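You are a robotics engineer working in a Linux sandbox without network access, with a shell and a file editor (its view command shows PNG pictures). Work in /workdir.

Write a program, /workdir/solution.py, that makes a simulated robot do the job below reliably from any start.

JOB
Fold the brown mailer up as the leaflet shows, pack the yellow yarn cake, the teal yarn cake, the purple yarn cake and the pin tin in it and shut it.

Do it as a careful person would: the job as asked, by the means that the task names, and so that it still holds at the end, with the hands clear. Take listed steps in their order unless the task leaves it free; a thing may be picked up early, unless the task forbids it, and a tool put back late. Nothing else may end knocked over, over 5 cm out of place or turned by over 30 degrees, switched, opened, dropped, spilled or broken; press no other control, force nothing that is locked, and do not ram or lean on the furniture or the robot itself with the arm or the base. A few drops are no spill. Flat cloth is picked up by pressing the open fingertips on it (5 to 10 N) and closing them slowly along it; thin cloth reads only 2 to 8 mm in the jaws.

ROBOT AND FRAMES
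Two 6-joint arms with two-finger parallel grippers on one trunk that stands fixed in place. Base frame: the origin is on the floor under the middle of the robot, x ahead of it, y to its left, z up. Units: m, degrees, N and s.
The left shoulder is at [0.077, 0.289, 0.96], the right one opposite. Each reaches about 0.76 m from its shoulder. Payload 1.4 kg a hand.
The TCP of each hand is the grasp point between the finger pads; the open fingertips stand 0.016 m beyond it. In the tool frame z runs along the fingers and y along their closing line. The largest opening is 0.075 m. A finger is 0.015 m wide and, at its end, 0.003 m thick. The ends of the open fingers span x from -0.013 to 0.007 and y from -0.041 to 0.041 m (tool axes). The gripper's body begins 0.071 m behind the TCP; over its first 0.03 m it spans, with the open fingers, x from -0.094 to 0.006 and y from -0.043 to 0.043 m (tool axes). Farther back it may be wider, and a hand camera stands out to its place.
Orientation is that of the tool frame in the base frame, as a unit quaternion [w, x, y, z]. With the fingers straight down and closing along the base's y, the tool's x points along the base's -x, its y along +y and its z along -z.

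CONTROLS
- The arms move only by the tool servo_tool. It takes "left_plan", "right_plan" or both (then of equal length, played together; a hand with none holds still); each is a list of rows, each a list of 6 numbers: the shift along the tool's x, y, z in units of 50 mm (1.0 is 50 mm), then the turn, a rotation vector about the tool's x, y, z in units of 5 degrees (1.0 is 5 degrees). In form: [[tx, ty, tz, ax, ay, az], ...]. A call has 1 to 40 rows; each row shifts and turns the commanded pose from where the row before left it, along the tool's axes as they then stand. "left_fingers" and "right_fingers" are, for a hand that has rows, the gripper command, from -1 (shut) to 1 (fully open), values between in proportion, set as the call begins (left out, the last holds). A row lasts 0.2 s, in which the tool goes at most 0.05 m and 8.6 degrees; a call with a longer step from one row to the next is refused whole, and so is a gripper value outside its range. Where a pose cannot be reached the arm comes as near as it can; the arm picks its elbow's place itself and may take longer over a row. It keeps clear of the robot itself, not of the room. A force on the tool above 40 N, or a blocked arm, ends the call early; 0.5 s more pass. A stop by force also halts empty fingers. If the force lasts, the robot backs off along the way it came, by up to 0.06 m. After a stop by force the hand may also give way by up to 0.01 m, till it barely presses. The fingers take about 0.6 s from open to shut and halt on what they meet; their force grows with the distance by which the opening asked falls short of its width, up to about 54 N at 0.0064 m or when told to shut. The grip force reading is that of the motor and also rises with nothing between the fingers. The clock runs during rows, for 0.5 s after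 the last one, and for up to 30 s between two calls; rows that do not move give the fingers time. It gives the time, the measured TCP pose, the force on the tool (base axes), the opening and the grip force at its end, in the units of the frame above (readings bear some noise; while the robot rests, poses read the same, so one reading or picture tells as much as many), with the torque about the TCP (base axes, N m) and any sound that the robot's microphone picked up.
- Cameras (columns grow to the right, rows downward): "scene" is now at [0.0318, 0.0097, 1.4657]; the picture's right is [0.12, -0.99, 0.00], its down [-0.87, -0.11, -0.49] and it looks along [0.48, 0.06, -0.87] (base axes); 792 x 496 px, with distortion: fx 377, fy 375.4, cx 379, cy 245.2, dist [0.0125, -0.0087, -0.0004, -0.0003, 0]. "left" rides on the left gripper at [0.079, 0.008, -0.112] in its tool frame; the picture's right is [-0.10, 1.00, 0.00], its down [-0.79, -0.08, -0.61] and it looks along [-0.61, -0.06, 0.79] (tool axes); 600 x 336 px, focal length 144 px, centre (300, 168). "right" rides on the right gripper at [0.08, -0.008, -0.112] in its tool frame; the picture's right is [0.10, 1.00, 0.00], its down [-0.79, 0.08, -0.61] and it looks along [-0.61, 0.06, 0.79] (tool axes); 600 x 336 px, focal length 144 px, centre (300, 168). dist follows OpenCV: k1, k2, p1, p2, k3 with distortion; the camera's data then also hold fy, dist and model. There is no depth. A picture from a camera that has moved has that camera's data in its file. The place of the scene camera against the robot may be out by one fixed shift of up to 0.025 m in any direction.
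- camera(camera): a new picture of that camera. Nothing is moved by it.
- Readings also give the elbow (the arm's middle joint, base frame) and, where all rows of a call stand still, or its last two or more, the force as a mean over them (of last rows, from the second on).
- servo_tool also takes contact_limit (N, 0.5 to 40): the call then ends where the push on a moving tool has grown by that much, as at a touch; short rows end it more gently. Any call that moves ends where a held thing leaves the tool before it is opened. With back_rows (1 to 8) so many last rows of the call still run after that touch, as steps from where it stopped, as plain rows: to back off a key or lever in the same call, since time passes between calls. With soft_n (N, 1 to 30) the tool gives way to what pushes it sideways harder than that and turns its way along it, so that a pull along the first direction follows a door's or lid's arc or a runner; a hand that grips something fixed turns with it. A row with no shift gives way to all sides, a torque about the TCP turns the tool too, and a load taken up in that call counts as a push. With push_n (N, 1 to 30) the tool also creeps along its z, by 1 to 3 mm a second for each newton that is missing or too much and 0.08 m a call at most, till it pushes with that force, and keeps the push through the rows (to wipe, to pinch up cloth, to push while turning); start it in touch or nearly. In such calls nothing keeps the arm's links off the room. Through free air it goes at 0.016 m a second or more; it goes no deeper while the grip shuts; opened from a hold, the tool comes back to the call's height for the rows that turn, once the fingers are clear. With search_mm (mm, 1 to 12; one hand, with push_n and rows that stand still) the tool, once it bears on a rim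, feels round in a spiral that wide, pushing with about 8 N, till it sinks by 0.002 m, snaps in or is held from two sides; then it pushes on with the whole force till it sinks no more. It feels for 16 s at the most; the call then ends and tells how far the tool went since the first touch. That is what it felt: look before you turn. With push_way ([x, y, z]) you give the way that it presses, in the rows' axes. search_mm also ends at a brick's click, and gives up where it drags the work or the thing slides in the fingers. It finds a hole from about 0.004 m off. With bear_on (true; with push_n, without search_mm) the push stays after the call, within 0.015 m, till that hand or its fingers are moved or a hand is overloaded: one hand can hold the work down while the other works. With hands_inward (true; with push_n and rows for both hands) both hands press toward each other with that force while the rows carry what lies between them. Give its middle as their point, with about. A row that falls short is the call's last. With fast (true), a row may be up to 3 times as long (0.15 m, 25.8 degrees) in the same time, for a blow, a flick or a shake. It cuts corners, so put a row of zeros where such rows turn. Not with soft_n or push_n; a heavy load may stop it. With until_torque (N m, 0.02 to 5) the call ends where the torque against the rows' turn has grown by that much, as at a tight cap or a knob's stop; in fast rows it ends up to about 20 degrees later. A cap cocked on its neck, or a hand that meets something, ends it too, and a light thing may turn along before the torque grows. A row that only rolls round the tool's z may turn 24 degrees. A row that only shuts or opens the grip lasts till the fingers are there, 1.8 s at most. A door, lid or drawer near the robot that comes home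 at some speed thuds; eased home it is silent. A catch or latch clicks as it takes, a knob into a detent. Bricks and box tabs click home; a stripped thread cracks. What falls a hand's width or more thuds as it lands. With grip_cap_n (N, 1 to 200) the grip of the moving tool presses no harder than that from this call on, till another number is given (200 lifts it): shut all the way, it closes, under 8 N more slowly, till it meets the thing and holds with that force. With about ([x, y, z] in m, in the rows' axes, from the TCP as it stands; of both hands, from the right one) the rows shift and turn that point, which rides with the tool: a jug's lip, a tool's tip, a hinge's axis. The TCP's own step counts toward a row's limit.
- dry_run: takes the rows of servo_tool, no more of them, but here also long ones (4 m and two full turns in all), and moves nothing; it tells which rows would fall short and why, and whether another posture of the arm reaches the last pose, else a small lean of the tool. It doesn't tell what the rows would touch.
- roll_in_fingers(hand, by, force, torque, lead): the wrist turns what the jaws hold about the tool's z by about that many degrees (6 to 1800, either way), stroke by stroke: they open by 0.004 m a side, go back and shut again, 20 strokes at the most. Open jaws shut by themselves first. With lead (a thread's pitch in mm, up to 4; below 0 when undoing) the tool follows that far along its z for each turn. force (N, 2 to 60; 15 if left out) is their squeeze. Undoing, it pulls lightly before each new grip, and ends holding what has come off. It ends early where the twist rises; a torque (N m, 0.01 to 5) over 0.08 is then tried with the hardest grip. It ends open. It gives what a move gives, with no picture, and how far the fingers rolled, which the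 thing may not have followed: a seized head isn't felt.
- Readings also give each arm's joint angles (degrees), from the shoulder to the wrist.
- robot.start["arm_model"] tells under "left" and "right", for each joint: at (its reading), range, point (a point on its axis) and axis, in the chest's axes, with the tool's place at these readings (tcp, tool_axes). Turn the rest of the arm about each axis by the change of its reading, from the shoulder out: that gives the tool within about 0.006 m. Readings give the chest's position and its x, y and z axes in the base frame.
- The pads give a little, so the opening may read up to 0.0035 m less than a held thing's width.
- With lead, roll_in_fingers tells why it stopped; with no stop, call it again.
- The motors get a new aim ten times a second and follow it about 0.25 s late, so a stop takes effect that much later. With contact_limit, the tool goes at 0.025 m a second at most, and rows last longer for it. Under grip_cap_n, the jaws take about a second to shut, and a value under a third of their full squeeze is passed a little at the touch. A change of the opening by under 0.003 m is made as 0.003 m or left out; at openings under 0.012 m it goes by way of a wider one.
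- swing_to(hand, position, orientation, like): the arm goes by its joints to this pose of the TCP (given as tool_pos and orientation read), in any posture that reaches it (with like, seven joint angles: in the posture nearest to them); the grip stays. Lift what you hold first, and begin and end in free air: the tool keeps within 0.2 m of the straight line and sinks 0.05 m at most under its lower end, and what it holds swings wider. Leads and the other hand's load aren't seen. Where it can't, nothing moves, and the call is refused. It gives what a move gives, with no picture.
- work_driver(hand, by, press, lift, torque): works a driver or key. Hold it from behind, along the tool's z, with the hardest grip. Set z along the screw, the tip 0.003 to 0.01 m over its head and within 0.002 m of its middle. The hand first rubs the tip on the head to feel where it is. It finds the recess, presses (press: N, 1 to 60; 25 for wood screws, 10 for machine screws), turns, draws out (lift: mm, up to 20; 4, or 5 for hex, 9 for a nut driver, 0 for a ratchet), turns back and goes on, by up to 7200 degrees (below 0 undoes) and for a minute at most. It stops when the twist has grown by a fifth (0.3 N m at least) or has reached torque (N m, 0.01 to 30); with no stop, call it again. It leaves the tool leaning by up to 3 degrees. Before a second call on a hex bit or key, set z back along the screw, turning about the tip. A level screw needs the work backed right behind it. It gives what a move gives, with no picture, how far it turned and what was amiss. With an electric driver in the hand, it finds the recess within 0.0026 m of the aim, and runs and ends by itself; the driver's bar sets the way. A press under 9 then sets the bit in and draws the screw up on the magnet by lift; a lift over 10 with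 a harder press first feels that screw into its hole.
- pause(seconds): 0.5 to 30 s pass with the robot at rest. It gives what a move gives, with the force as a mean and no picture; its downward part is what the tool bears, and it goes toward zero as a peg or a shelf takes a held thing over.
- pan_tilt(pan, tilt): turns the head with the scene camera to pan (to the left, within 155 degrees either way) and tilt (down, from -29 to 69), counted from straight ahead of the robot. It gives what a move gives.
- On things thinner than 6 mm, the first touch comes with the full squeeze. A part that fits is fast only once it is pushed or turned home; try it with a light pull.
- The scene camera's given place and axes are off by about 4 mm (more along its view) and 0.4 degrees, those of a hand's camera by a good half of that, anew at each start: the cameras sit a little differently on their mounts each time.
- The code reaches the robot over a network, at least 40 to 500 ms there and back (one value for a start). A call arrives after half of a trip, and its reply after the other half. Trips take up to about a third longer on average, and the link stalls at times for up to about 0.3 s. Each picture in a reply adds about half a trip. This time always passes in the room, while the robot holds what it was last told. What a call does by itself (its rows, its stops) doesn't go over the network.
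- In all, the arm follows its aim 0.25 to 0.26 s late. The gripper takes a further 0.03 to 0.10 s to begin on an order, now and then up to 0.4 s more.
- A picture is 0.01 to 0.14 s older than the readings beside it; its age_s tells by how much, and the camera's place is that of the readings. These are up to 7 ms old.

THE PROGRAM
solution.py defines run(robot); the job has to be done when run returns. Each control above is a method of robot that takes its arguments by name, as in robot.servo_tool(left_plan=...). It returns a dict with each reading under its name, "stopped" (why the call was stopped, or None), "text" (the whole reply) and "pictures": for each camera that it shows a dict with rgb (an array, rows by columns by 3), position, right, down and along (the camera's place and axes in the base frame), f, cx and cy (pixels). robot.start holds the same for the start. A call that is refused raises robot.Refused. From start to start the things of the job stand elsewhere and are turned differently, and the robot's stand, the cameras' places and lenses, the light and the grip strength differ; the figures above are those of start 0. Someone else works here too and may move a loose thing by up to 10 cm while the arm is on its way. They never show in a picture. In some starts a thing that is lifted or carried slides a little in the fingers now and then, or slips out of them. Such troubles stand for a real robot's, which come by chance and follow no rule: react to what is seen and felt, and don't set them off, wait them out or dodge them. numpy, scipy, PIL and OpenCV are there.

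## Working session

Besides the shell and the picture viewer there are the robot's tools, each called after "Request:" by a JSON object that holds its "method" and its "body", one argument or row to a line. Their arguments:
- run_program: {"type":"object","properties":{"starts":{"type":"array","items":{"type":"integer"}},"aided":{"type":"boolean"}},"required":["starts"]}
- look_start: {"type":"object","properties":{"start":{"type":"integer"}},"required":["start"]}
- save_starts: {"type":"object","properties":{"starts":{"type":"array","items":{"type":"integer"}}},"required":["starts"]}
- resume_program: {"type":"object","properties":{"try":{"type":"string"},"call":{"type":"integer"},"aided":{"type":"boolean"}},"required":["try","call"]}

Start 0 reads:
time: 0.0
left_tool_pos: [0.3175, 0.0949, 0.9731]
left_orientation: [-0.002, 0.009, 1.0, -0.006]
left_ft_force: [0.3, 0.9, -0.5]
left_wrist_torque: [-0.01, 0.02, -0.01]
left_width: 0.0749
left_finger_force: 0.0
left_joint angles: [34.0, 20.4, 0.0, 82.0, 77.4, 89.3, 33.0]
left_elbow: [0.153, 0.2371, 1.2071]
right_tool_pos: [0.2903, -0.163, 0.9827]
right_orientation: [-0.004, -0.003, 1.0, 0.006]
right_ft_force: [-0.5, 0.5, 1.0]
right_wrist_torque: [0.01, 0.02, -0.02]
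right_width: 0.0749
right_finger_force: 0.0
right_joint angles: [26.2, 7.6, 0.0, 95.9, 76.5, 89.2, 25.9]
right_elbow: [0.1088, -0.276, 1.222]
chest position: [0.0001, 0.0, 0.96]
chest axes: [[1.0, -0.0004, 0.0], [0.0004, 1.0, 0.0], [0.0, 0.0, 1.0]]
head pan, tilt: [7.1, 60.8]
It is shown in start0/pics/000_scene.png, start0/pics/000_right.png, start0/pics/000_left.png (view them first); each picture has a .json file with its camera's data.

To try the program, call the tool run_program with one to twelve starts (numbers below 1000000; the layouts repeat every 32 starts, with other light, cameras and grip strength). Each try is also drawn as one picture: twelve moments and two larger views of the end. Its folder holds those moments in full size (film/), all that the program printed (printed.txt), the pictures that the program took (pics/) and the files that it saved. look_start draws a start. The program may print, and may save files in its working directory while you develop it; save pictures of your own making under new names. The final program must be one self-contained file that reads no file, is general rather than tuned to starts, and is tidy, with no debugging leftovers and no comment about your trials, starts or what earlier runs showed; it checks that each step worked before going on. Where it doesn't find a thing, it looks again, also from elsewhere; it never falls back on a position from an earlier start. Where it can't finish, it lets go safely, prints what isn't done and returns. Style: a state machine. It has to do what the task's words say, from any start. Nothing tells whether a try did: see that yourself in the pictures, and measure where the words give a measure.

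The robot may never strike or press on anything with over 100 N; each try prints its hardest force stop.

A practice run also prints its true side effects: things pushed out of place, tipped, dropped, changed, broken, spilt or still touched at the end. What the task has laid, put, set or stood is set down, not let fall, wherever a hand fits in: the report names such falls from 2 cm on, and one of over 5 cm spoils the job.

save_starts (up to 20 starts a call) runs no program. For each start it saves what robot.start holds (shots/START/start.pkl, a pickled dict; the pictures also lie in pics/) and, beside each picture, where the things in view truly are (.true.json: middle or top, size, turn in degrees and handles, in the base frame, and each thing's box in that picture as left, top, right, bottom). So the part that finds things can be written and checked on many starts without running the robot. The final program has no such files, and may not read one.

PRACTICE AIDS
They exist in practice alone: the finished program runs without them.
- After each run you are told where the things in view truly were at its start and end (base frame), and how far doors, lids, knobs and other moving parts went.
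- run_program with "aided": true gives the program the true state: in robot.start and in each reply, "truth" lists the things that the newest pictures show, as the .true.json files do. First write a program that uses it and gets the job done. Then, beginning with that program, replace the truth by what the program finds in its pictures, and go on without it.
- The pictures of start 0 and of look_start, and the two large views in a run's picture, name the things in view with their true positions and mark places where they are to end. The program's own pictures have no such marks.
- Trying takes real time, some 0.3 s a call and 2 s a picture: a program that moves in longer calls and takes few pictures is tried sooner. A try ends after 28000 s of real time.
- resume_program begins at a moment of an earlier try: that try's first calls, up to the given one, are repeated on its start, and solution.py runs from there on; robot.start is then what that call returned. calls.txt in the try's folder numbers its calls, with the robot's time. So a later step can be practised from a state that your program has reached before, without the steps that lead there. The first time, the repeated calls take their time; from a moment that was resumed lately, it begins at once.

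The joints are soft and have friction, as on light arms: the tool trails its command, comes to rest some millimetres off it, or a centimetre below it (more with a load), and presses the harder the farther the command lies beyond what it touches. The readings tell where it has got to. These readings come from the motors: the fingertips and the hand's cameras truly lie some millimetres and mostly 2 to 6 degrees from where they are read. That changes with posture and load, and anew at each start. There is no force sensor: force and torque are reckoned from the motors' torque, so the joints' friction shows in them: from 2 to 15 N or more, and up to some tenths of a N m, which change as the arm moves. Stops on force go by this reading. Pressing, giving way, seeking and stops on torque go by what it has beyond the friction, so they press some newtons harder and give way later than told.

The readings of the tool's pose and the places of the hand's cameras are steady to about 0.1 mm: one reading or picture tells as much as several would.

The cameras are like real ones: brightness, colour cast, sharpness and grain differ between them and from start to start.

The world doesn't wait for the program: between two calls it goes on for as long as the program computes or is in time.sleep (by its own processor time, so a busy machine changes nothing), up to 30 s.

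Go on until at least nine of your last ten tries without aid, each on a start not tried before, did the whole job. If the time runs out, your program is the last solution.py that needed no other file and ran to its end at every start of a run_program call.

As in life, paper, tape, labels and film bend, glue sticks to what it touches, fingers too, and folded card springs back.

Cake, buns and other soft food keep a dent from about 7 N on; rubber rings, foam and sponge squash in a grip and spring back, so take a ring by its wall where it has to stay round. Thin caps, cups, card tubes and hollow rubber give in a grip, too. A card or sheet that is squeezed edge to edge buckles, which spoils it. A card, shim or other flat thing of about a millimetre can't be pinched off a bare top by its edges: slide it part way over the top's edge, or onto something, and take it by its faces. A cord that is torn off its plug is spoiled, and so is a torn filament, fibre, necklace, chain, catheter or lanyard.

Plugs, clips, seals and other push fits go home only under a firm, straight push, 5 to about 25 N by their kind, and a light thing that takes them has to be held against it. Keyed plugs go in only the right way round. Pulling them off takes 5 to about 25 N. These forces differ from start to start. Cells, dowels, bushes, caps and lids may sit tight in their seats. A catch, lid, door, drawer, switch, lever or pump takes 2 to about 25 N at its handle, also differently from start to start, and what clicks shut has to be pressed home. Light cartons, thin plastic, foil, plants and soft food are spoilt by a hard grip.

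```bash
cd /workdir; ls -laR . | head -50; cat start0/pics/*.json; nproc; free -g; python3 -V; pip list 2>/dev/null
```

```text
.:
total 16
drwxr-xr-x  4 agent agent 4096 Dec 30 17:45 .
drwxr-xr-x 22 root  root  4096 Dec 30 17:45 ..
drwxr-xr-x  2 agent agent 4096 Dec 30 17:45 pics
drwxr-xr-x  3 agent agent 4096 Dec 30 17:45 start0

./pics:
total 8
drwxr-xr-x 2 agent agent 4096 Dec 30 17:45 .
drwxr-xr-x 4 agent agent 4096 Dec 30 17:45 ..

./start0:
total 12
drwxr-xr-x 3 agent agent 4096 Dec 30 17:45 .
drwxr-xr-x 4 agent agent 4096 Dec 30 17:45 ..
drwxr-xr-x 2 agent agent 4096 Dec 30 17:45 pics

./start0/pics:
total 1224
drwxr-xr-x 2 agent agent   4096 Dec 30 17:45 .
drwxr-xr-x 3 agent agent   4096 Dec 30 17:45 ..
-rw-r--r-- 1 agent agent    200 Jan  1  1970 000_left.json
-rw-r--r-- 1 agent agent 303456 Jan  1  1970 000_left.png
-rw-r--r-- 1 agent agent    198 Jan  1  1970 000_right.json
-rw-r--r-- 1 agent agent 290339 Jan  1  1970 000_right.png
-rw-r--r-- 1 agent agent    278 Jan  1  1970 000_scene.json
-rw-r--r-- 1 agent agent 632538 Jan  1  1970 000_scene.png
{"position": [0.2388, 0.1058, 1.0846], "right": [0.1158, 0.9932, -0.0105], "down": [0.7877, -0.0853, 0.6101], "along": [0.6051, -0.0789, -0.7923], "f": 143.5, "cx": 300.0, "cy": 168.0, "age_s": 0.036}{"position": [0.2121, -0.1725, 1.095], "right": [-0.1021, 0.9947, 0.0138], "down": [0.7908, 0.0728, 0.6076], "along": [0.6034, 0.0729, -0.7941], "f": 143.5, "cx": 300.0, "cy": 168.0, "age_s": 0.048}{"position": [0.0318, 0.0097, 1.4657], "right": [0.1239, -0.9923, 0.0], "down": [-0.8666, -0.1082, -0.4872], "along": [0.4834, 0.0603, -0.8733], "f": 377.0, "cx": 379.0, "cy": 245.2, "fy": 375.4, "dist": [0.0125, -0.0087, -0.0004, -0.0003, 0], "model": "radial", "age_s": 0.024}2
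               total        used        free      shared  buff/cache   available
Mem:               3           0           3           0           0           3
Swap:              0           0           0
Python 3.13.15
```

View /workdir/start0/pics/000_scene.png

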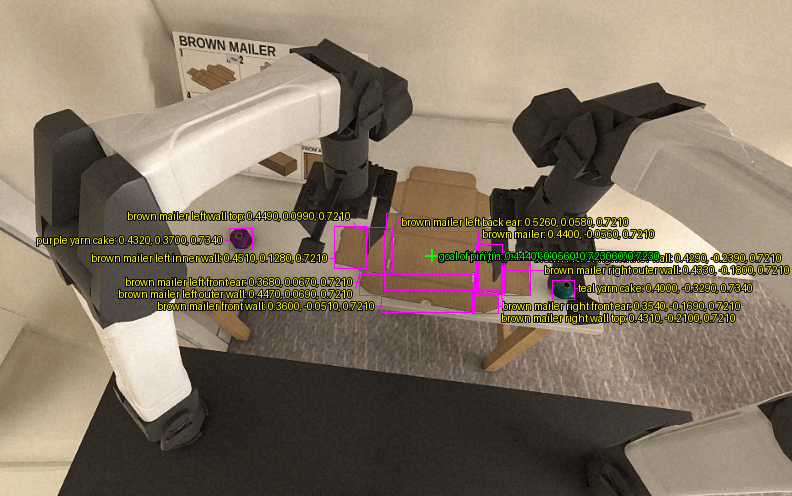

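View /workdir/start0/pics/000_right.png

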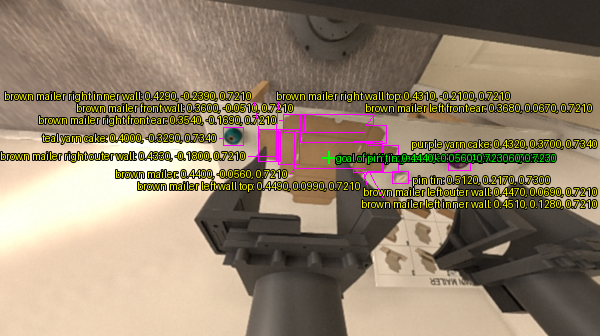

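View /workdir/start0/pics/000_left.png

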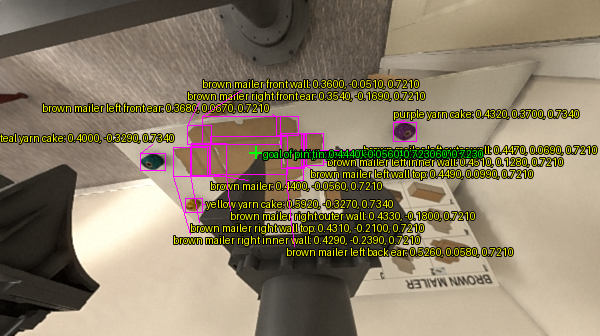

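Request:
{"method": "save_starts", "body": {
  "starts": [0,1,2,3,4,5,6,7,8,9,10,11,12,13,14,15]
}}

```text
shots/0: start.pkl, pics/000_scene.true.json, pics/000_right.true.json, pics/000_left.true.json
shots/1: start.pkl, pics/000_scene.true.json, pics/000_right.true.json, pics/000_left.true.json
shots/2: start.pkl, pics/000_scene.true.json, pics/000_right.true.json, pics/000_left.true.json
shots/3: start.pkl, pics/000_scene.true.json, pics/000_right.true.json, pics/000_left.true.json
shots/4: start.pkl, pics/000_scene.true.json, pics/000_right.true.json, pics/000_left.true.json
shots/5: start.pkl, pics/000_scene.true.json, pics/000_right.true.json, pics/000_left.true.json
shots/6: start.pkl, pics/000_scene.true.json, pics/000_right.true.json, pics/000_left.true.json
shots/7: start.pkl, pics/000_scene.true.json, pics/000_right.true.json, pics/000_left.true.json
shots/8: start.pkl, pics/000_scene.true.json, pics/000_right.true.json, pics/000_left.true.json
shots/9: start.pkl, pics/000_scene.true.json, pics/000_right.true.json, pics/000_left.true.json
shots/10: start.pkl, pics/000_scene.true.json, pics/000_right.true.json, pics/000_left.true.json
shots/11: start.pkl, pics/000_scene.true.json, pics/000_right.true.json, pics/000_left.true.json
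shots/12: start.pkl, pics/000_scene.true.json, pics/000_right.true.json, pics/000_left.true.json
shots/13: start.pkl, pics/000_scene.true.json, pics/000_right.true.json, pics/000_left.true.json
shots/14: start.pkl, pics/000_scene.true.json, pics/000_right.true.json, pics/000_left.true.json
shots/15: start.pkl, pics/000_scene.true.json, pics/000_right.true.json, pics/000_left.true.json
```

```bash
cd /workdir; ls -R shots | head -40; python3 -c "
import numpy, scipy, cv2, PIL
print(numpy.__version__, scipy.__version__, cv2.__version__, PIL.__version__)
try:
  import matplotlib; print(matplotlib.__version__)
except Exception as e: print(e)
"; which gcc g++ cc; python3 -c "help('modules')" 2>/dev/null | head -80
```

```text
shots:
0
1
10
11
12
13
14
15
2
3
4
5
6
7
8
9

shots/0:
pics
start.pkl

shots/0/pics:
000_left.json
000_left.png
000_left.true.json
000_right.json
000_right.png
000_right.true.json
000_scene.json
000_scene.png
000_scene.true.json

shots/1:
pics
start.pkl

shots/1/pics:
000_left.json
000_left.png
2.3.5 1.16.1 4.12.0 12.3.0
No module named 'matplotlib'

Please wait a moment while I gather a list of all available modules...

OpenGL              _stat               fcntl               readline
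PIL                 _statistics         filecmp             reprlib
__future__          _string             fileinput           resource
__hello__           _strptime           fnmatch             rlcompleter
__phello__          _struct             fractions           robot_link
_abc                _suggestions        fsspec              runpy
_aix_support        _symtable           ftplib              sched
_android_support    _sysconfig          functools           scipy
_apple_support      _sysconfigdata__linux_x86_64-linux-gnu gc                  secrets
_ast                _testbuffer         genericpath         select
_asyncio            _testcapi           getopt              selectors
_bisect             _testclinic         getpass             shelve
_blake2             _testclinic_limited gettext             shlex
_bz2                _testexternalinspection glfw                shutil
_codecs             _testimportmultiple glob                signal
_codecs_cn          _testinternalcapi   graphlib            site
_codecs_hk          _testlimitedcapi    grp                 smtplib
_codecs_iso2022     _testmultiphase     gzip                socket
_codecs_jp          _testsinglephase    hashlib             socketserver
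_codecs_kr          _thread             heapq               sqlite3
_codecs_tw          _threading_local    hmac                sre_compile
_collections        _tokenize           html                sre_constants
_collections_abc    _tracemalloc        http                sre_parse
_colorize           _typing             idlelib             ssl
_compat_pickle      _uuid               imaplib             stat
_compression        _warnings           importlib           statistics
_contextvars        _weakref            importlib_resources string
_csv                _weakrefset         inspect             stringprep
_ctypes             _xxtestfuzz         io                  struct
_ctypes_test        _zoneinfo           ipaddress           subprocess
_curses             abc                 itertools           symtable
_curses_panel       absl                json                sys
_datetime           antigravity         keyword             sysconfig
_dbm                argparse            linecache           syslog
_decimal            array               locale              tabnanny
_elementtree        ast                 logging             tarfile
_functools          asyncio             lzma                tempfile
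_gdbm               atexit              mailbox             termios
_hashlib            base64              marshal             test
_heapq              bdb                 math                textwrap
_imp                binascii            mimetypes           this
_interpchannels     bisect              mmap                threading
_interpqueues       builtins            modulefinder        time
_interpreters       bz2                 mujoco              timeit
_io                 cProfile            multiprocessing     tkinter
_ios_support        calendar            netrc               token
_json               cmath               ntpath              tokenize
_locale             cmd                 nturl2path          tomllib
_lsprof             code                numbers             trace
_lzma               codecs              numpy               traceback
_markupbase         codeop              opcode              tracemalloc
_md5                collections         operator            tty
_multibytecodec     colorsys            optparse            turtle
_multiprocessing    compileall          os                  turtledemo
_opcode             concurrent          pathlib             types
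_opcode_metadata    configparser        pdb                 typing
_operator           contextlib          pickle              typing_extensions
_osx_support        contextvars         pickletools         unicodedata
_pickle             copy                pkgutil             unittest
_posixshmem         copyreg             platform            urllib
_posixsubprocess    csv                 plistlib            uuid
_py_abc             ctypes              poplib              venv
_pydatetime         curses              posix               warnings
_pydecimal          cv2                 posixpath           wave
_pyio               dataclasses         pprint              weakref
_pylong             datetime            profile             webbrowser
_pyrepl             dbm                 pstats              wsgiref
_queue              decimal             pty                 xml
_random             difflib             pwd                 xmlrpc
_sha1               dis                 py_compile          xxlimited
_sha2               doctest             pyclbr              xxlimited_35
_sha3               email               pydoc               xxsubtype
_signal             encodings           pydoc_data          zipapp
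_sitebuiltins       ensurepip           pyexpat             zipfile
_socket             enum                queue               zipimport
_sqlite3            errno               quopri              zipp
_sre                etils               random              zlibwhich: no gcc in (/usr/local/sbin:/usr/local/bin:/usr/sbin:/usr/bin:/sbin:/bin)
which: no g++ in (/usr/local/sbin:/usr/local/bin:/usr/sbin:/usr/bin:/sbin:/bin)
which: no cc in (/usr/local/sbin:/usr/local/bin:/usr/sbin:/usr/bin:/sbin:/bin)
```

```bash
cd /workdir; cat shots/0/pics/000_scene.true.json; echo; cat shots/0/pics/000_left.true.json; echo; python3 -c "
import pickle, numpy as np
d=pickle.load(open('shots/0/start.pkl','rb'))
for k,v in d.items():
    if k=='pictures':
        for c,p in v.items():
            print(c,{a:(b.shape if hasattr(b,'shape') and b.ndim==3 else b) for a,b in p.items()})
    else: print(k,':',v)
"
```

```text
{"time_s": 0.0, "things": [{"name": "brown mailer", "centre": [0.44, -0.056, 0.721], "size": [0.196, 0.108, 0.003], "yaw": -93.0, "tilt": 0, "foot_top_z": [0.72, 0.723], "box": [384, 231, 478, 290]}, {"name": "yellow yarn cake", "centre": [0.592, -0.327, 0.734], "size": [0.042, 0.042, 0.028], "yaw": -111.0, "tilt": 0, "foot_top_z": [0.72, 0.748]}, {"name": "brown mailer inside", "top": [0.444, -0.056, 0.723], "size": [0.152, 0.081], "yaw": -93.0}, {"name": "teal yarn cake", "centre": [0.4, -0.329, 0.734], "size": [0.042, 0.042, 0.028], "yaw": 134.0, "tilt": 0, "foot_top_z": [0.72, 0.748], "box": [552, 280, 574, 299]}, {"name": "purple yarn cake", "centre": [0.432, 0.37, 0.734], "size": [0.042, 0.042, 0.028], "yaw": -30.0, "tilt": 0, "foot_top_z": [0.72, 0.748], "box": [229, 228, 252, 249]}, {"name": "pin tin", "centre": [0.512, 0.217, 0.73], "size": [0.042, 0.042, 0.02],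 "yaw": 164.0, "tilt": 0, "foot_top_z": [0.72, 0.74]}, {"name": "brown mailer left front ear", "centre": [0.368, 0.067, 0.721], "handles": [[0.373, 0.085, 0.721]], "moves": "turns", "axis": [1.0, -0.06, 0.0], "pivot": [0.365, 0.044, 0.721], "now": -0.0, "shut_open": [90.0, 0.0], "box": [359, 271, 385, 295]}, {"name": "brown mailer right front ear", "centre": [0.354, -0.169, 0.721], "handles": [[0.357, -0.188, 0.721]], "moves": "turns", "axis": [-1.0, 0.06, 0.0], "pivot": [0.353, -0.146, 0.721], "now": -0.0, "shut_open": [90.0, 0.0], "box": [472, 290, 498, 313]}, {"name": "brown mailer left wall top", "centre": [0.449, 0.099, 0.721], "moves": "turns", "axis": [1.0, -0.06, 0.0], "pivot": [0.449, 0.095, 0.721], "now": 0.0, "shut_open": [90.0, 0.0], "box": [357, 228, 369, 269]}, {"name": "brown mailer left outer wall", "centre": [0.447, 0.069, 0.721], "moves": "turns", "axis": [1.0, -0.06, 0.0], "pivot": [0.446, 0.042, 0.721], "now": -0.0, "shut_open": [90.0, 0.0], "box": [359, 227, 392, 274]}, {"name": "brown mailer left inner wall", "centre": [0.451, 0.128, 0.721], "handles": [[0.452, 0.146, 0.721]], "moves": "turns", "axis": [1.0, -0.06, 0.0], "pivot": [0.449, 0.102, 0.721], "now": 0.0, "shut_open": [90.0, 0.0], "box": [334, 226, 366, 268]}, {"name": "brown mailer front wall", "centre": [0.36, -0.051, 0.721], "moves": "turns", "axis": [0.06, 1.0, 0.0], "pivot": [0.386, -0.052, 0.721], "now": 0.0, "shut_open": [90.0, 0.0], "box": [381, 274, 474, 312]}, {"name": "brown mailer right outer wall", "centre": [0.433, -0.18, 0.721], "moves": "turns", "axis": [-1.0, 0.06, 0.0], "pivot": [0.434, -0.154, 0.721], "now": -0.0, "shut_open": [90.0, 0.0], "box": [476, 244, 502, 294]}, {"name": "brown mailer right wall top", "centre": [0.431, -0.21, 0.721], "moves": "turns", "axis": [-1.0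, 0.06, 0.0], "pivot": [0.431, -0.207, 0.721], "now": 0.0, "shut_open": [90.0, 0.0], "box": [501, 266, 505, 293]}, {"name": "brown mailer right inner wall", "centre": [0.429, -0.239, 0.721], "handles": [[0.428, -0.258, 0.721]], "moves": "turns", "axis": [-1.0, 0.06, 0.0], "pivot": [0.431, -0.213, 0.721], "now": 0.0, "shut_open": [90.0, 0.0], "box": [504, 251, 530, 295]}, {"name": "brown mailer left back ear", "centre": [0.526, 0.058, 0.721], "handles": [[0.523, 0.077, 0.721]], "moves": "turns", "axis": [1.0, -0.06, 0.0], "pivot": [0.527, 0.034, 0.721], "now": 0.0, "shut_open": [90.0, 0.0], "box": [386, 213, 397, 231]}]}
{"time_s": 0.0, "things": [{"name": "brown mailer", "centre": [0.44, -0.056, 0.721], "size": [0.196, 0.108, 0.003], "yaw": -93.0, "tilt": 0, "foot_top_z": [0.72, 0.723], "box": [210, 136, 287, 174]}, {"name": "yellow yarn cake", "centre": [0.592, -0.327, 0.734], "size": [0.042, 0.042, 0.028], "yaw": -111.0, "tilt": 0, "foot_top_z": [0.72, 0.748], "box": [185, 198, 202, 212]}, {"name": "brown mailer inside", "top": [0.444, -0.056, 0.723], "size": [0.152, 0.081], "yaw": -93.0}, {"name": "teal yarn cake", "centre": [0.4, -0.329, 0.734], "size": [0.042, 0.042, 0.028], "yaw": 134.0, "tilt": 0, "foot_top_z": [0.72, 0.748], "box": [140, 153, 165, 170]}, {"name": "purple yarn cake", "centre": [0.432, 0.37, 0.734], "size": [0.042, 0.042, 0.028], "yaw": -30.0, "tilt": 0, "foot_top_z": [0.72, 0.748], "box": [393, 122, 416, 141]}, {"name": "pin tin", "centre": [0.512, 0.217, 0.73], "size": [0.042, 0.042, 0.02], "yaw": 164.0, "tilt": 0, "foot_top_z": [0.72, 0.74]}, {"name": "brown mailer left front ear", "centre": [0.368, 0.067, 0.721], "handles": [[0.373, 0.085, 0.721]], "moves": "turns", "axis": [1.0, -0.06, 0.0], "pivot": [0.365, 0.044, 0.721], "now": -0.0, "shut_open":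 [90.0, 0.0], "box": [276, 116, 298, 135]}, {"name": "brown mailer right front ear", "centre": [0.354, -0.169, 0.721], "handles": [[0.357, -0.188, 0.721]], "moves": "turns", "axis": [-1.0, 0.06, 0.0], "pivot": [0.353, -0.146, 0.721], "now": -0.0, "shut_open": [90.0, 0.0], "box": [187, 125, 211, 144]}, {"name": "brown mailer left wall top", "centre": [0.449, 0.099, 0.721], "moves": "turns", "axis": [1.0, -0.06, 0.0], "pivot": [0.449, 0.095, 0.721], "now": 0.0, "shut_open": [90.0, 0.0], "box": [301, 134, 306, 166]}, {"name": "brown mailer left outer wall", "centre": [0.447, 0.069, 0.721], "moves": "turns", "axis": [1.0, -0.06, 0.0], "pivot": [0.446, 0.042, 0.721], "now": -0.0, "shut_open": [90.0, 0.0], "box": [281, 133, 304, 168]}, {"name": "brown mailer left inner wall", "centre": [0.451, 0.128, 0.721], "handles": [[0.452, 0.146, 0.721]], "moves": "turns", "axis": [1.0, -0.06, 0.0], "pivot": [0.449, 0.102, 0.721], "now": 0.0, "shut_open": [90.0, 0.0], "box": [303, 133, 323, 165]}, {"name": "brown mailer front wall", "centre": [0.36, -0.051, 0.721], "moves": "turns", "axis": [0.06, 1.0, 0.0], "pivot": [0.386, -0.052, 0.721], "now": 0.0, "shut_open": [90.0, 0.0], "box": [202, 116, 280, 144]}, {"name": "brown mailer right outer wall", "centre": [0.433, -0.18, 0.721], "moves": "turns", "axis": [-1.0, 0.06, 0.0], "pivot": [0.434, -0.154, 0.721], "now": -0.0, "shut_open": [90.0, 0.0], "box": [191, 143, 226, 176]}, {"name": "brown mailer right wall top", "centre": [0.431, -0.21, 0.721], "moves": "turns", "axis": [-1.0, 0.06, 0.0], "pivot": [0.431, -0.207, 0.721], "now": 0.0, "shut_open": [90.0, 0.0], "box": [190, 146, 209, 175]}, {"name": "brown mailer right inner wall", "centre": [0.429, -0.239, 0.721], "handles": [[0.428, -0.258, 0.721]], "moves": "turns", "axis": [-1.0, 0.06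, 0.0], "pivot": [0.431, -0.213, 0.721], "now": 0.0, "shut_open": [90.0, 0.0], "box": [173, 147, 207, 176]}, {"name": "brown mailer left back ear", "centre": [0.526, 0.058, 0.721], "handles": [[0.523, 0.077, 0.721]], "moves": "turns", "axis": [1.0, -0.06, 0.0], "pivot": [0.527, 0.034, 0.721], "now": 0.0, "shut_open": [90.0, 0.0], "box": [286, 167, 303, 180]}]}
stopped : None
text : time: 0.0
left_tool_pos: [0.3175, 0.0949, 0.9731]
left_orientation: [-0.002, 0.009, 1.0, -0.006]
left_ft_force: [0.3, 0.9, -0.5]
left_wrist_torque: [-0.01, 0.02, -0.01]
left_width: 0.0749
left_finger_force: 0.0
left_joint angles: [34.0, 20.4, 0.0, 82.0, 77.4, 89.3, 33.0]
left_elbow: [0.153, 0.2371, 1.2071]
right_tool_pos: [0.2903, -0.163, 0.9827]
right_orientation: [-0.004, -0.003, 1.0, 0.006]
right_ft_force: [-0.5, 0.5, 1.0]
right_wrist_torque: [0.01, 0.02, -0.02]
right_width: 0.0749
right_finger_force: 0.0
right_joint angles: [26.2, 7.6, 0.0, 95.9, 76.5, 89.2, 25.9]
right_elbow: [0.1088, -0.276, 1.222]
chest position: [0.0001, 0.0, 0.96]
chest axes: [[1.0, -0.0004, 0.0], [0.0004, 1.0, 0.0], [0.0, 0.0, 1.0]]
head pan, tilt: [7.1, 60.8]
time : 0.0
left_tool_pos : [0.3175, 0.0949, 0.9731]
left_orientation : [-0.002, 0.009, 1.0, -0.006]
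left_ft_force : [0.3, 0.9, -0.5]
left_wrist_torque : [-0.01, 0.02, -0.01]
left_width : 0.0749
left_finger_force : 0.0
left_joint angles : [34.0, 20.4, 0.0, 82.0, 77.4, 89.3, 33.0]
left_elbow : [0.153, 0.2371, 1.2071]
right_tool_pos : [0.2903, -0.163, 0.9827]
right_orientation : [-0.004, -0.003, 1.0, 0.006]
right_ft_force : [-0.5, 0.5, 1.0]
right_wrist_torque : [0.01, 0.02, -0.02]
right_width : 0.0749
right_finger_force : 0.0
right_joint angles : [26.2, 7.6, 0.0, 95.9, 76.5, 89.2, 25.9]
right_elbow : [0.1088, -0.276, 1.222]
chest position : [0.0001, 0.0, 0.96]
chest axes : [[1.0, -0.0004, 0.0], [0.0004, 1.0, 0.0], [0.0, 0.0, 1.0]]
head pan, tilt : [7.1, 60.8]
scene {'position': array([0.0318, 0.0097, 1.4657]), 'right': array([ 0.1239, -0.9923,  0.    ]), 'down': array([-0.8666, -0.1082, -0.4872]), 'along': array([ 0.4834,  0.0603, -0.8733]), 'f': 377.0, 'cx': 379.0, 'cy': 245.2, 'fy': 375.4, 'dist': array([ 0.0125, -0.0087, -0.0004, -0.0003,  0.    ]), 'model': 'radial', 'age_s': 0.024, 'rgb': (496, 792, 3)}
right {'position': array([ 0.2121, -0.1725,  1.095 ]), 'right': array([-0.1021,  0.9947,  0.0138]), 'down': array([0.7908, 0.0728, 0.6076]), 'along': array([ 0.6034,  0.0729, -0.7941]), 'f': 143.5, 'cx': 300.0, 'cy': 168.0, 'age_s': 0.048, 'rgb': (336, 600, 3)}
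left {'position': array([0.2388, 0.1058, 1.0846]), 'right': array([ 0.1158,  0.9932, -0.0105]), 'down': array([ 0.7877, -0.0853,  0.6101]), 'along': array([ 0.6051, -0.0789, -0.7923]), 'f': 143.5, 'cx': 300.0, 'cy': 168.0, 'age_s': 0.036, 'rgb': (336, 600, 3)}
arm_model : {'left': {'at': [34.01, 20.43, 0.0, 82.0, 77.39, 89.34, 32.98], 'range': [[-148.0, 173.0], [-88.0, 118.0], [0.0, 0.0], [2.0, 175.0], [-88.0, 88.0], [2.0, 178.0], [-118.0, 118.0]], 'point': [[0.06, 0.3, -0.0409], [0.0766, 0.2888, 0.0], [0.0766, 0.2888, 0.0], [0.1529, 0.2372, 0.2474], [0.362, 0.0962, 0.2533], [0.3949, 0.074, 0.1794], [0.3621, 0.0957, 0.144]], 'axis': [[0.0, 0.0, -1.0], [0.5594, 0.8289, 0.0], [0.0, 0.0, 0.0], [0.5594, 0.8289, 0.0], [0.5594, 0.8289, 0.0], [0.8289, -0.5594, 0.0033], [0.0037, 0.0113, 0.9999]], 'slides': [False, False, False, False, False, False, False], 'tcp': [0.3176, 0.095, 0.0131], 'tool_axes': [[-0.9998, 0.0181, 0.0035], [0.0181, 0.9998, -0.0114], [-0.0037, -0.0113, -0.9999]]}, 'right': {'at': [26.16, 7.62, 0.0, 95.9, 76.54, 89.22, 25.87], 'range': [[-148.0, 173.0], [-88.0, 118.0], [0.0, 0.0], [2.0, 175.0], [-88.0, 88.0], [2.0, 178.0], [-118.0, 118.0]], 'point': [[0.06, -0.3, -0.0409], [0.0779, -0.2912, 0.0], [0.0779, -0.2912, 0.0], [0.1094, -0.2757, 0.2617], [0.3358, -0.1645, 0.2627], [0.3712, -0.1472, 0.1887], [0.3355, -0.1642, 0.1534]], 'axis': [[0.0, 0.0, 1.0], [-0.4409, 0.8976, 0.0], [0.0, 0.0, 0.0], [-0.4409, 0.8976, 0.0], [-0.4409, 0.8976, 0.0], [-0.8976, -0.4409, 0.0012], [-0.0071, 0.0117, -0.9999]], 'slides': [False, False, False, False, False, False, False], 'tcp': [0.2905, -0.1628, 0.0227], 'tool_axes': [[-1.0, -0.0051, 0.007], [-0.005, 0.9999, 0.0118], [-0.0071, 0.0117, -0.9999]]}}
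```

View /workdir/shots/0/pics/000_scene.png

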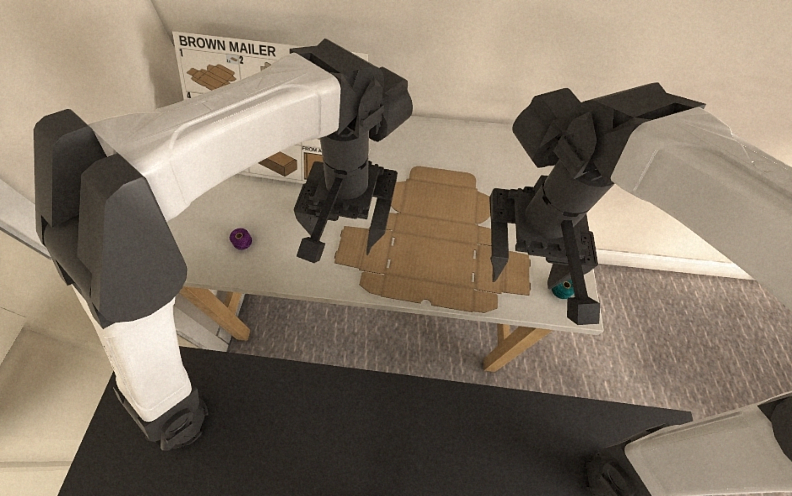

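```bash
cd /workdir; mkdir -p dev; python3 -c "
import json,pickle
for s in range(16):
    th={}
    for c in ['scene','left','right']:
        for t in json.load(open(f'shots/{s}/pics/000_{c}.true.json'))['things']:
            th[t['name']]=t
    d=pickle.load(open(f'shots/{s}/start.pkl','rb'))
    print(s, d['head pan, tilt'], d['left_tool_pos'], d['right_tool_pos'], d['chest position'])
    for n,t in th.items():
        if 'moves' not in t: print('   ',n,t.get('centre',t.get('top')),t['size'],t['yaw'])
    print('    ', [n for n in th if 'moves' in th[n]])
"
python3 -c "
from PIL import Image
im=Image.new('RGB',(792*2,496*3))
for i in range(6):
    im.paste(Image.open(f'/workdir/shots/{i+1}/pics/000_scene.png'),((i%2)*792,(i//2)*496))
im.save('/workdir/dev/m.png')
"
```

```text
0 [7.1, 60.8] [0.3175, 0.0949, 0.9731] [0.2903, -0.163, 0.9827] [0.0001, 0.0, 0.96]
    brown mailer [0.44, -0.056, 0.721] [0.196, 0.108, 0.003] -93.0
    yellow yarn cake [0.592, -0.327, 0.734] [0.042, 0.042, 0.028] -111.0
    brown mailer inside [0.444, -0.056, 0.723] [0.152, 0.081] -93.0
    teal yarn cake [0.4, -0.329, 0.734] [0.042, 0.042, 0.028] 134.0
    purple yarn cake [0.432, 0.37, 0.734] [0.042, 0.042, 0.028] -30.0
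    pin tin [0.512, 0.217, 0.73] [0.042, 0.042, 0.02] 164.0
     ['brown mailer left front ear', 'brown mailer right front ear', 'brown mailer left wall top', 'brown mailer left outer wall', 'brown mailer left inner wall', 'brown mailer front wall', 'brown mailer right outer wall', 'brown mailer right wall top', 'brown mailer right inner wall', 'brown mailer left back ear']
1 [-8.3, 61.4] [0.3132, 0.1119, 0.9715] [0.2383, -0.4915, 1.0075] [-0.0, -0.0, 0.9601]
    brown mailer [0.445, -0.104, 0.721] [0.196, 0.108, 0.003] -93.0
    yellow yarn cake [0.574, -0.278, 0.734] [0.042, 0.042, 0.028] 69.0
    brown mailer inside [0.449, -0.104, 0.723] [0.152, 0.081] -93.0
    teal yarn cake [0.453, -0.391, 0.734] [0.042, 0.042, 0.028] -65.0
    purple yarn cake [0.545, 0.325, 0.734] [0.042, 0.042, 0.028] -56.0
    pin tin [0.321, 0.168, 0.73] [0.042, 0.042, 0.02] 12.0
     ['brown mailer left front ear', 'brown mailer left inner wall', 'brown mailer left wall top', 'brown mailer left outer wall', 'brown mailer front wall', 'brown mailer left back ear', 'brown mailer back wall', 'brown mailer right inner wall', 'brown mailer left lid wing', 'brown mailer right front ear']
2 [1.2, 62.3] [0.3539, 0.1697, 0.9296] [0.3527, -0.1725, 0.9522] [-0.0, 0.0, 0.9599]
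    brown mailer [0.289, -0.013, 0.721] [0.196, 0.108, 0.003] -100.0
    yellow yarn cake [0.304, -0.301, 0.734] [0.042, 0.042, 0.028] -123.0
    brown mailer inside [0.293, -0.014, 0.723] [0.152, 0.081] -100.0
    teal yarn cake [0.386, -0.252, 0.734] [0.042, 0.042, 0.028] -30.0
    purple yarn cake [0.269, 0.266, 0.734] [0.042, 0.042, 0.028] -45.0
    pin tin [0.348, 0.351, 0.73] [0.042, 0.042, 0.02] 68.0
     ['brown mailer left inner wall', 'brown mailer left wall top', 'brown mailer left outer wall', 'brown mailer left back ear', 'brown mailer right back ear', 'brown mailer right lid wing', 'brown mailer left front ear', 'brown mailer right wall top', 'brown mailer right outer wall', 'brown mailer right inner wall']
3 [15.3, 52.9] [0.2959, 0.2595, 0.9938] [0.2703, -0.0272, 0.9291] [0.0, 0.0, 0.96]
    brown mailer [0.32, 0.105, 0.721] [0.196, 0.108, 0.003] -86.0
    yellow yarn cake [0.391, -0.165, 0.734] [0.042, 0.042, 0.028] -128.0
    brown mailer inside [0.324, 0.105, 0.723] [0.152, 0.081] -86.0
    teal yarn cake [0.517, -0.174, 0.734] [0.042, 0.042, 0.028] 168.0
    purple yarn cake [0.461, 0.314, 0.734] [0.042, 0.042, 0.028] 107.0
    pin tin [0.359, 0.484, 0.73] [0.042, 0.042, 0.02] -151.0
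     ['brown mailer right front ear', 'brown mailer right outer wall', 'brown mailer right wall top', 'brown mailer right inner wall', 'brown mailer front wall', 'brown mailer right back ear', 'brown mailer left wall top', 'brown mailer left inner wall', 'brown mailer left outer wall', 'brown mailer back wall']
4 [-2.7, 52.3] [0.2678, 0.0328, 0.9327] [0.3371, -0.2034, 0.9297] [0.0001, 0.0002, 0.96]
    brown mailer [0.39, -0.033, 0.721] [0.196, 0.108, 0.003] -108.0
    yellow yarn cake [0.432, -0.349, 0.734] [0.042, 0.042, 0.028] 40.0
    brown mailer inside [0.394, -0.034, 0.723] [0.152, 0.081] -108.0
    teal yarn cake [0.359, -0.402, 0.734] [0.042, 0.042, 0.028] 159.0
    purple yarn cake [0.341, 0.209, 0.734] [0.042, 0.042, 0.028] 115.0
    pin tin [0.526, 0.126, 0.73] [0.042, 0.042, 0.02] -38.0
     ['brown mailer right inner wall', 'brown mailer right wall top', 'brown mailer right outer wall', 'brown mailer front wall', 'brown mailer right back ear', 'brown mailer left front ear', 'brown mailer right front ear', 'brown mailer left outer wall', 'brown mailer right lid wing', 'brown mailer left wall top']
5 [21.8, 59.3] [0.3676, 0.1465, 0.9306] [0.2748, -0.4489, 0.9582] [-0.0, 0.0001, 0.9601]
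    brown mailer [0.305, 0.003, 0.721] [0.196, 0.108, 0.003] -83.0
    yellow yarn cake [0.519, -0.19, 0.734] [0.042, 0.042, 0.028] 77.0
    brown mailer inside [0.309, 0.003, 0.723] [0.152, 0.081] -83.0
    teal yarn cake [0.401, -0.26, 0.734] [0.042, 0.042, 0.028] 45.0
    purple yarn cake [0.265, 0.35, 0.734] [0.042, 0.042, 0.028] -54.0
    pin tin [0.317, 0.266, 0.73] [0.042, 0.042, 0.02] 155.0
     ['brown mailer left back ear', 'brown mailer left outer wall', 'brown mailer left wall top', 'brown mailer left lid wing', 'brown mailer left inner wall', 'brown mailer back wall', 'brown mailer lid', 'brown mailer left front ear', 'brown mailer tuck flap', 'brown mailer front wall']
6 [-18.6, 68.8] [0.2708, -0.0169, 0.9351] [0.3167, -0.3618, 0.9305] [-0.0001, -0.0002, 0.9601]
    brown mailer [0.436, -0.224, 0.721] [0.196, 0.108, 0.003] 5.0
    yellow yarn cake [0.339, -0.413, 0.734] [0.042, 0.042, 0.028] -60.0
    brown mailer inside [0.435, -0.22, 0.723] [0.152, 0.081] 5.0
    teal yarn cake [0.552, -0.436, 0.734] [0.042, 0.042, 0.028] -26.0
    purple yarn cake [0.324, 0.18, 0.734] [0.042, 0.042, 0.028] 131.0
    pin tin [0.458, 0.139, 0.73] [0.042, 0.042, 0.02] 139.0
     ['brown mailer left front ear', 'brown mailer left lid wing', 'brown mailer left outer wall', 'brown mailer left wall top', 'brown mailer tuck flap', 'brown mailer left inner wall', 'brown mailer front wall', 'brown mailer lid', 'brown mailer left back ear', 'brown mailer back wall']
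7 [-0.4, 59.8] [0.3065, 0.1367, 0.9775] [0.3531, -0.2217, 0.9311] [0.0, 0.0001, 0.96]
    brown mailer [0.476, -0.074, 0.721] [0.196, 0.108, 0.003] -90.0
    yellow yarn cake [0.349, -0.329, 0.734] [0.042, 0.042, 0.028] -144.0
    brown mailer inside [0.48, -0.074, 0.723] [0.152, 0.081] -90.0
    teal yarn cake [0.609, -0.269, 0.734] [0.042, 0.042, 0.028] 103.0
    purple yarn cake [0.399, 0.268, 0.734] [0.042, 0.042, 0.028] -127.0
    pin tin [0.329, 0.351, 0.73] [0.042, 0.042, 0.02] 127.0
     ['brown mailer right front ear', 'brown mailer right wall top', 'brown mailer right outer wall', 'brown mailer right inner wall', 'brown mailer front wall', 'brown mailer left front ear', 'brown mailer right back ear', 'brown mailer left inner wall', 'brown mailer left wall top', 'brown mailer left outer wall']
8 [-5.1, 58.6] [0.3195, 0.0878, 0.9565] [0.2395, -0.4873, 1.0162] [0.0001, -0.0001, 0.96]
    brown mailer [0.488, -0.113, 0.721] [0.196, 0.108, 0.003] 26.0
    yellow yarn cake [0.644, -0.238, 0.734] [0.042, 0.042, 0.028] 166.0
    brown mailer inside [0.486, -0.11, 0.723] [0.152, 0.081] 26.0
    teal yarn cake [0.496, -0.331, 0.734] [0.042, 0.042, 0.028] 153.0
    purple yarn cake [0.487, 0.233, 0.734] [0.042, 0.042, 0.028] 9.0
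    pin tin [0.333, 0.2, 0.73] [0.042, 0.042, 0.02] 5.0
     ['brown mailer tuck flap', 'brown mailer left lid wing', 'brown mailer lid', 'brown mailer left back ear', 'brown mailer back wall', 'brown mailer right lid wing', 'brown mailer right back ear', 'brown mailer left outer wall', 'brown mailer left wall top', 'brown mailer left inner wall']
9 [0.0, 60.3] [0.3056, 0.1355, 0.9593] [0.3238, -0.073, 0.9318] [-0.0, 0.0, 0.9601]
    brown mailer [0.499, 0.0, 0.721] [0.196, 0.108, 0.003] 14.0
    yellow yarn cake [0.557, -0.168, 0.734] [0.042, 0.042, 0.028] 151.0
    brown mailer inside [0.498, 0.004, 0.723] [0.152, 0.081] 14.0
    teal yarn cake [0.421, -0.301, 0.734] [0.042, 0.042, 0.028] 135.0
    purple yarn cake [0.379, 0.399, 0.734] [0.042, 0.042, 0.028] -29.0
    pin tin [0.532, 0.352, 0.73] [0.042, 0.042, 0.02] -47.0
     ['brown mailer left inner wall', 'brown mailer left wall top', 'brown mailer left outer wall', 'brown mailer left front ear', 'brown mailer left lid wing', 'brown mailer left back ear', 'brown mailer lid', 'brown mailer front wall', 'brown mailer tuck flap', 'brown mailer back wall']
10 [7.2, 60.8] [0.3488, 0.1881, 0.9592] [0.2952, -0.1538, 0.9993] [-0.0002, -0.0001, 0.9599]
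    brown mailer [0.461, -0.019, 0.721] [0.196, 0.108, 0.003] -106.0
    yellow yarn cake [0.307, -0.309, 0.734] [0.042, 0.042, 0.028] 152.0
    brown mailer inside [0.464, -0.02, 0.723] [0.152, 0.081] -106.0
    teal yarn cake [0.485, -0.289, 0.734] [0.042, 0.042, 0.028] 24.0
    purple yarn cake [0.386, 0.265, 0.734] [0.042, 0.042, 0.028] 99.0
    pin tin [0.476, 0.401, 0.73] [0.042, 0.042, 0.02] -67.0
     ['brown mailer left front ear', 'brown mailer right front ear', 'brown mailer left inner wall', 'brown mailer left wall top', 'brown mailer left outer wall', 'brown mailer right inner wall', 'brown mailer right wall top', 'brown mailer right outer wall', 'brown mailer front wall', 'brown mailer right back ear']
11 [5.9, 68.8] [0.3152, 0.0988, 0.931] [0.3114, -0.2424, 1.0011] [-0.0001, -0.0, 0.96]
    brown mailer [0.385, -0.04, 0.721] [0.196, 0.108, 0.003] -139.0
    yellow yarn cake [0.396, -0.382, 0.734] [0.042, 0.042, 0.028] 116.0
    brown mailer inside [0.388, -0.043, 0.723] [0.152, 0.081] -139.0
    teal yarn cake [0.467, -0.294, 0.734] [0.042, 0.042, 0.028] 153.0
    purple yarn cake [0.355, 0.219, 0.734] [0.042, 0.042, 0.028] 116.0
    pin tin [0.259, 0.143, 0.73] [0.042, 0.042, 0.02] -126.0
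     ['brown mailer front wall', 'brown mailer left front ear', 'brown mailer left outer wall', 'brown mailer right front ear', 'brown mailer left wall top', 'brown mailer right back ear', 'brown mailer left inner wall', 'brown mailer right lid wing', 'brown mailer right inner wall', 'brown mailer right wall top']
12 [1.1, 63.8] [0.2711, 0.4486, 1.0002] [0.3499, -0.1825, 0.9576] [0.0001, -0.0001, 0.9599]
    brown mailer [0.384, -0.015, 0.721] [0.196, 0.108, 0.003] -78.0
    yellow yarn cake [0.503, -0.303, 0.734] [0.042, 0.042, 0.028] 29.0
    brown mailer inside [0.388, -0.015, 0.723] [0.152, 0.081] -78.0
    teal yarn cake [0.309, -0.266, 0.734] [0.042, 0.042, 0.028] -35.0
    purple yarn cake [0.41, 0.251, 0.734] [0.042, 0.042, 0.028] -152.0
    pin tin [0.492, 0.182, 0.73] [0.042, 0.042, 0.02] 15.0
     ['brown mailer right front ear', 'brown mailer right wall top', 'brown mailer right inner wall', 'brown mailer right outer wall', 'brown mailer right back ear', 'brown mailer front wall', 'brown mailer back wall', 'brown mailer right lid wing', 'brown mailer lid', 'brown mailer left front ear']
13 [-22.1, 65.0] [0.2699, 0.0479, 0.9711] [0.3564, -0.2438, 0.9299] [0.0, 0.0002, 0.9601]
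    brown mailer [0.434, -0.09, 0.721] [0.196, 0.108, 0.003] -180.0
    yellow yarn cake [0.284, -0.463, 0.734] [0.042, 0.042, 0.028] -94.0
    brown mailer inside [0.434, -0.094, 0.723] [0.152, 0.081] -180.0
    teal yarn cake [0.247, -0.37, 0.734] [0.042, 0.042, 0.028] 111.0
    purple yarn cake [0.412, 0.133, 0.734] [0.042, 0.042, 0.028] 98.0
    pin tin [0.346, 0.186, 0.73] [0.042, 0.042, 0.02] 96.0
     ['brown mailer right lid wing', 'brown mailer lid', 'brown mailer right back ear', 'brown mailer back wall', 'brown mailer tuck flap', 'brown mailer right front ear', 'brown mailer right outer wall', 'brown mailer right wall top', 'brown mailer left lid wing', 'brown mailer right inner wall']
14 [11.2, 67.9] [0.2964, 0.1525, 1.0146] [0.3211, -0.0851, 0.931] [0.0001, -0.0002, 0.9601]
    brown mailer [0.375, 0.047, 0.721] [0.196, 0.108, 0.003] -106.0
    yellow yarn cake [0.24, -0.193, 0.734] [0.042, 0.042, 0.028] 156.0
    brown mailer inside [0.379, 0.046, 0.723] [0.152, 0.081] -106.0
    teal yarn cake [0.423, -0.187, 0.734] [0.042, 0.042, 0.028] 3.0
    purple yarn cake [0.283, 0.32, 0.734] [0.042, 0.042, 0.028] 106.0
    pin tin [0.353, 0.299, 0.73] [0.042, 0.042, 0.02] 97.0
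     ['brown mailer right wall top', 'brown mailer right outer wall', 'brown mailer right inner wall', 'brown mailer right front ear', 'brown mailer right back ear', 'brown mailer front wall', 'brown mailer back wall', 'brown mailer right lid wing', 'brown mailer left front ear', 'brown mailer lid']
15 [4.0, 53.5] [0.3131, 0.1078, 0.9547] [0.2935, -0.1577, 0.9797] [-0.0, 0.0001, 0.9602]
    brown mailer [0.414, -0.038, 0.721] [0.196, 0.108, 0.003] -77.0
    yellow yarn cake [0.305, -0.268, 0.734] [0.042, 0.042, 0.028] 55.0
    brown mailer inside [0.418, -0.037, 0.723] [0.152, 0.081] -77.0
    teal yarn cake [0.646, -0.208, 0.734] [0.042, 0.042, 0.028] 55.0
    purple yarn cake [0.406, 0.213, 0.734] [0.042, 0.042, 0.028] -110.0
    pin tin [0.367, 0.306, 0.73] [0.042, 0.042, 0.02] 99.0
     ['brown mailer left front ear', 'brown mailer left inner wall', 'brown mailer left wall top', 'brown mailer left outer wall', 'brown mailer right front ear', 'brown mailer left back ear', 'brown mailer front wall', 'brown mailer right outer wall', 'brown mailer right wall top', 'brown mailer right inner wall']
```

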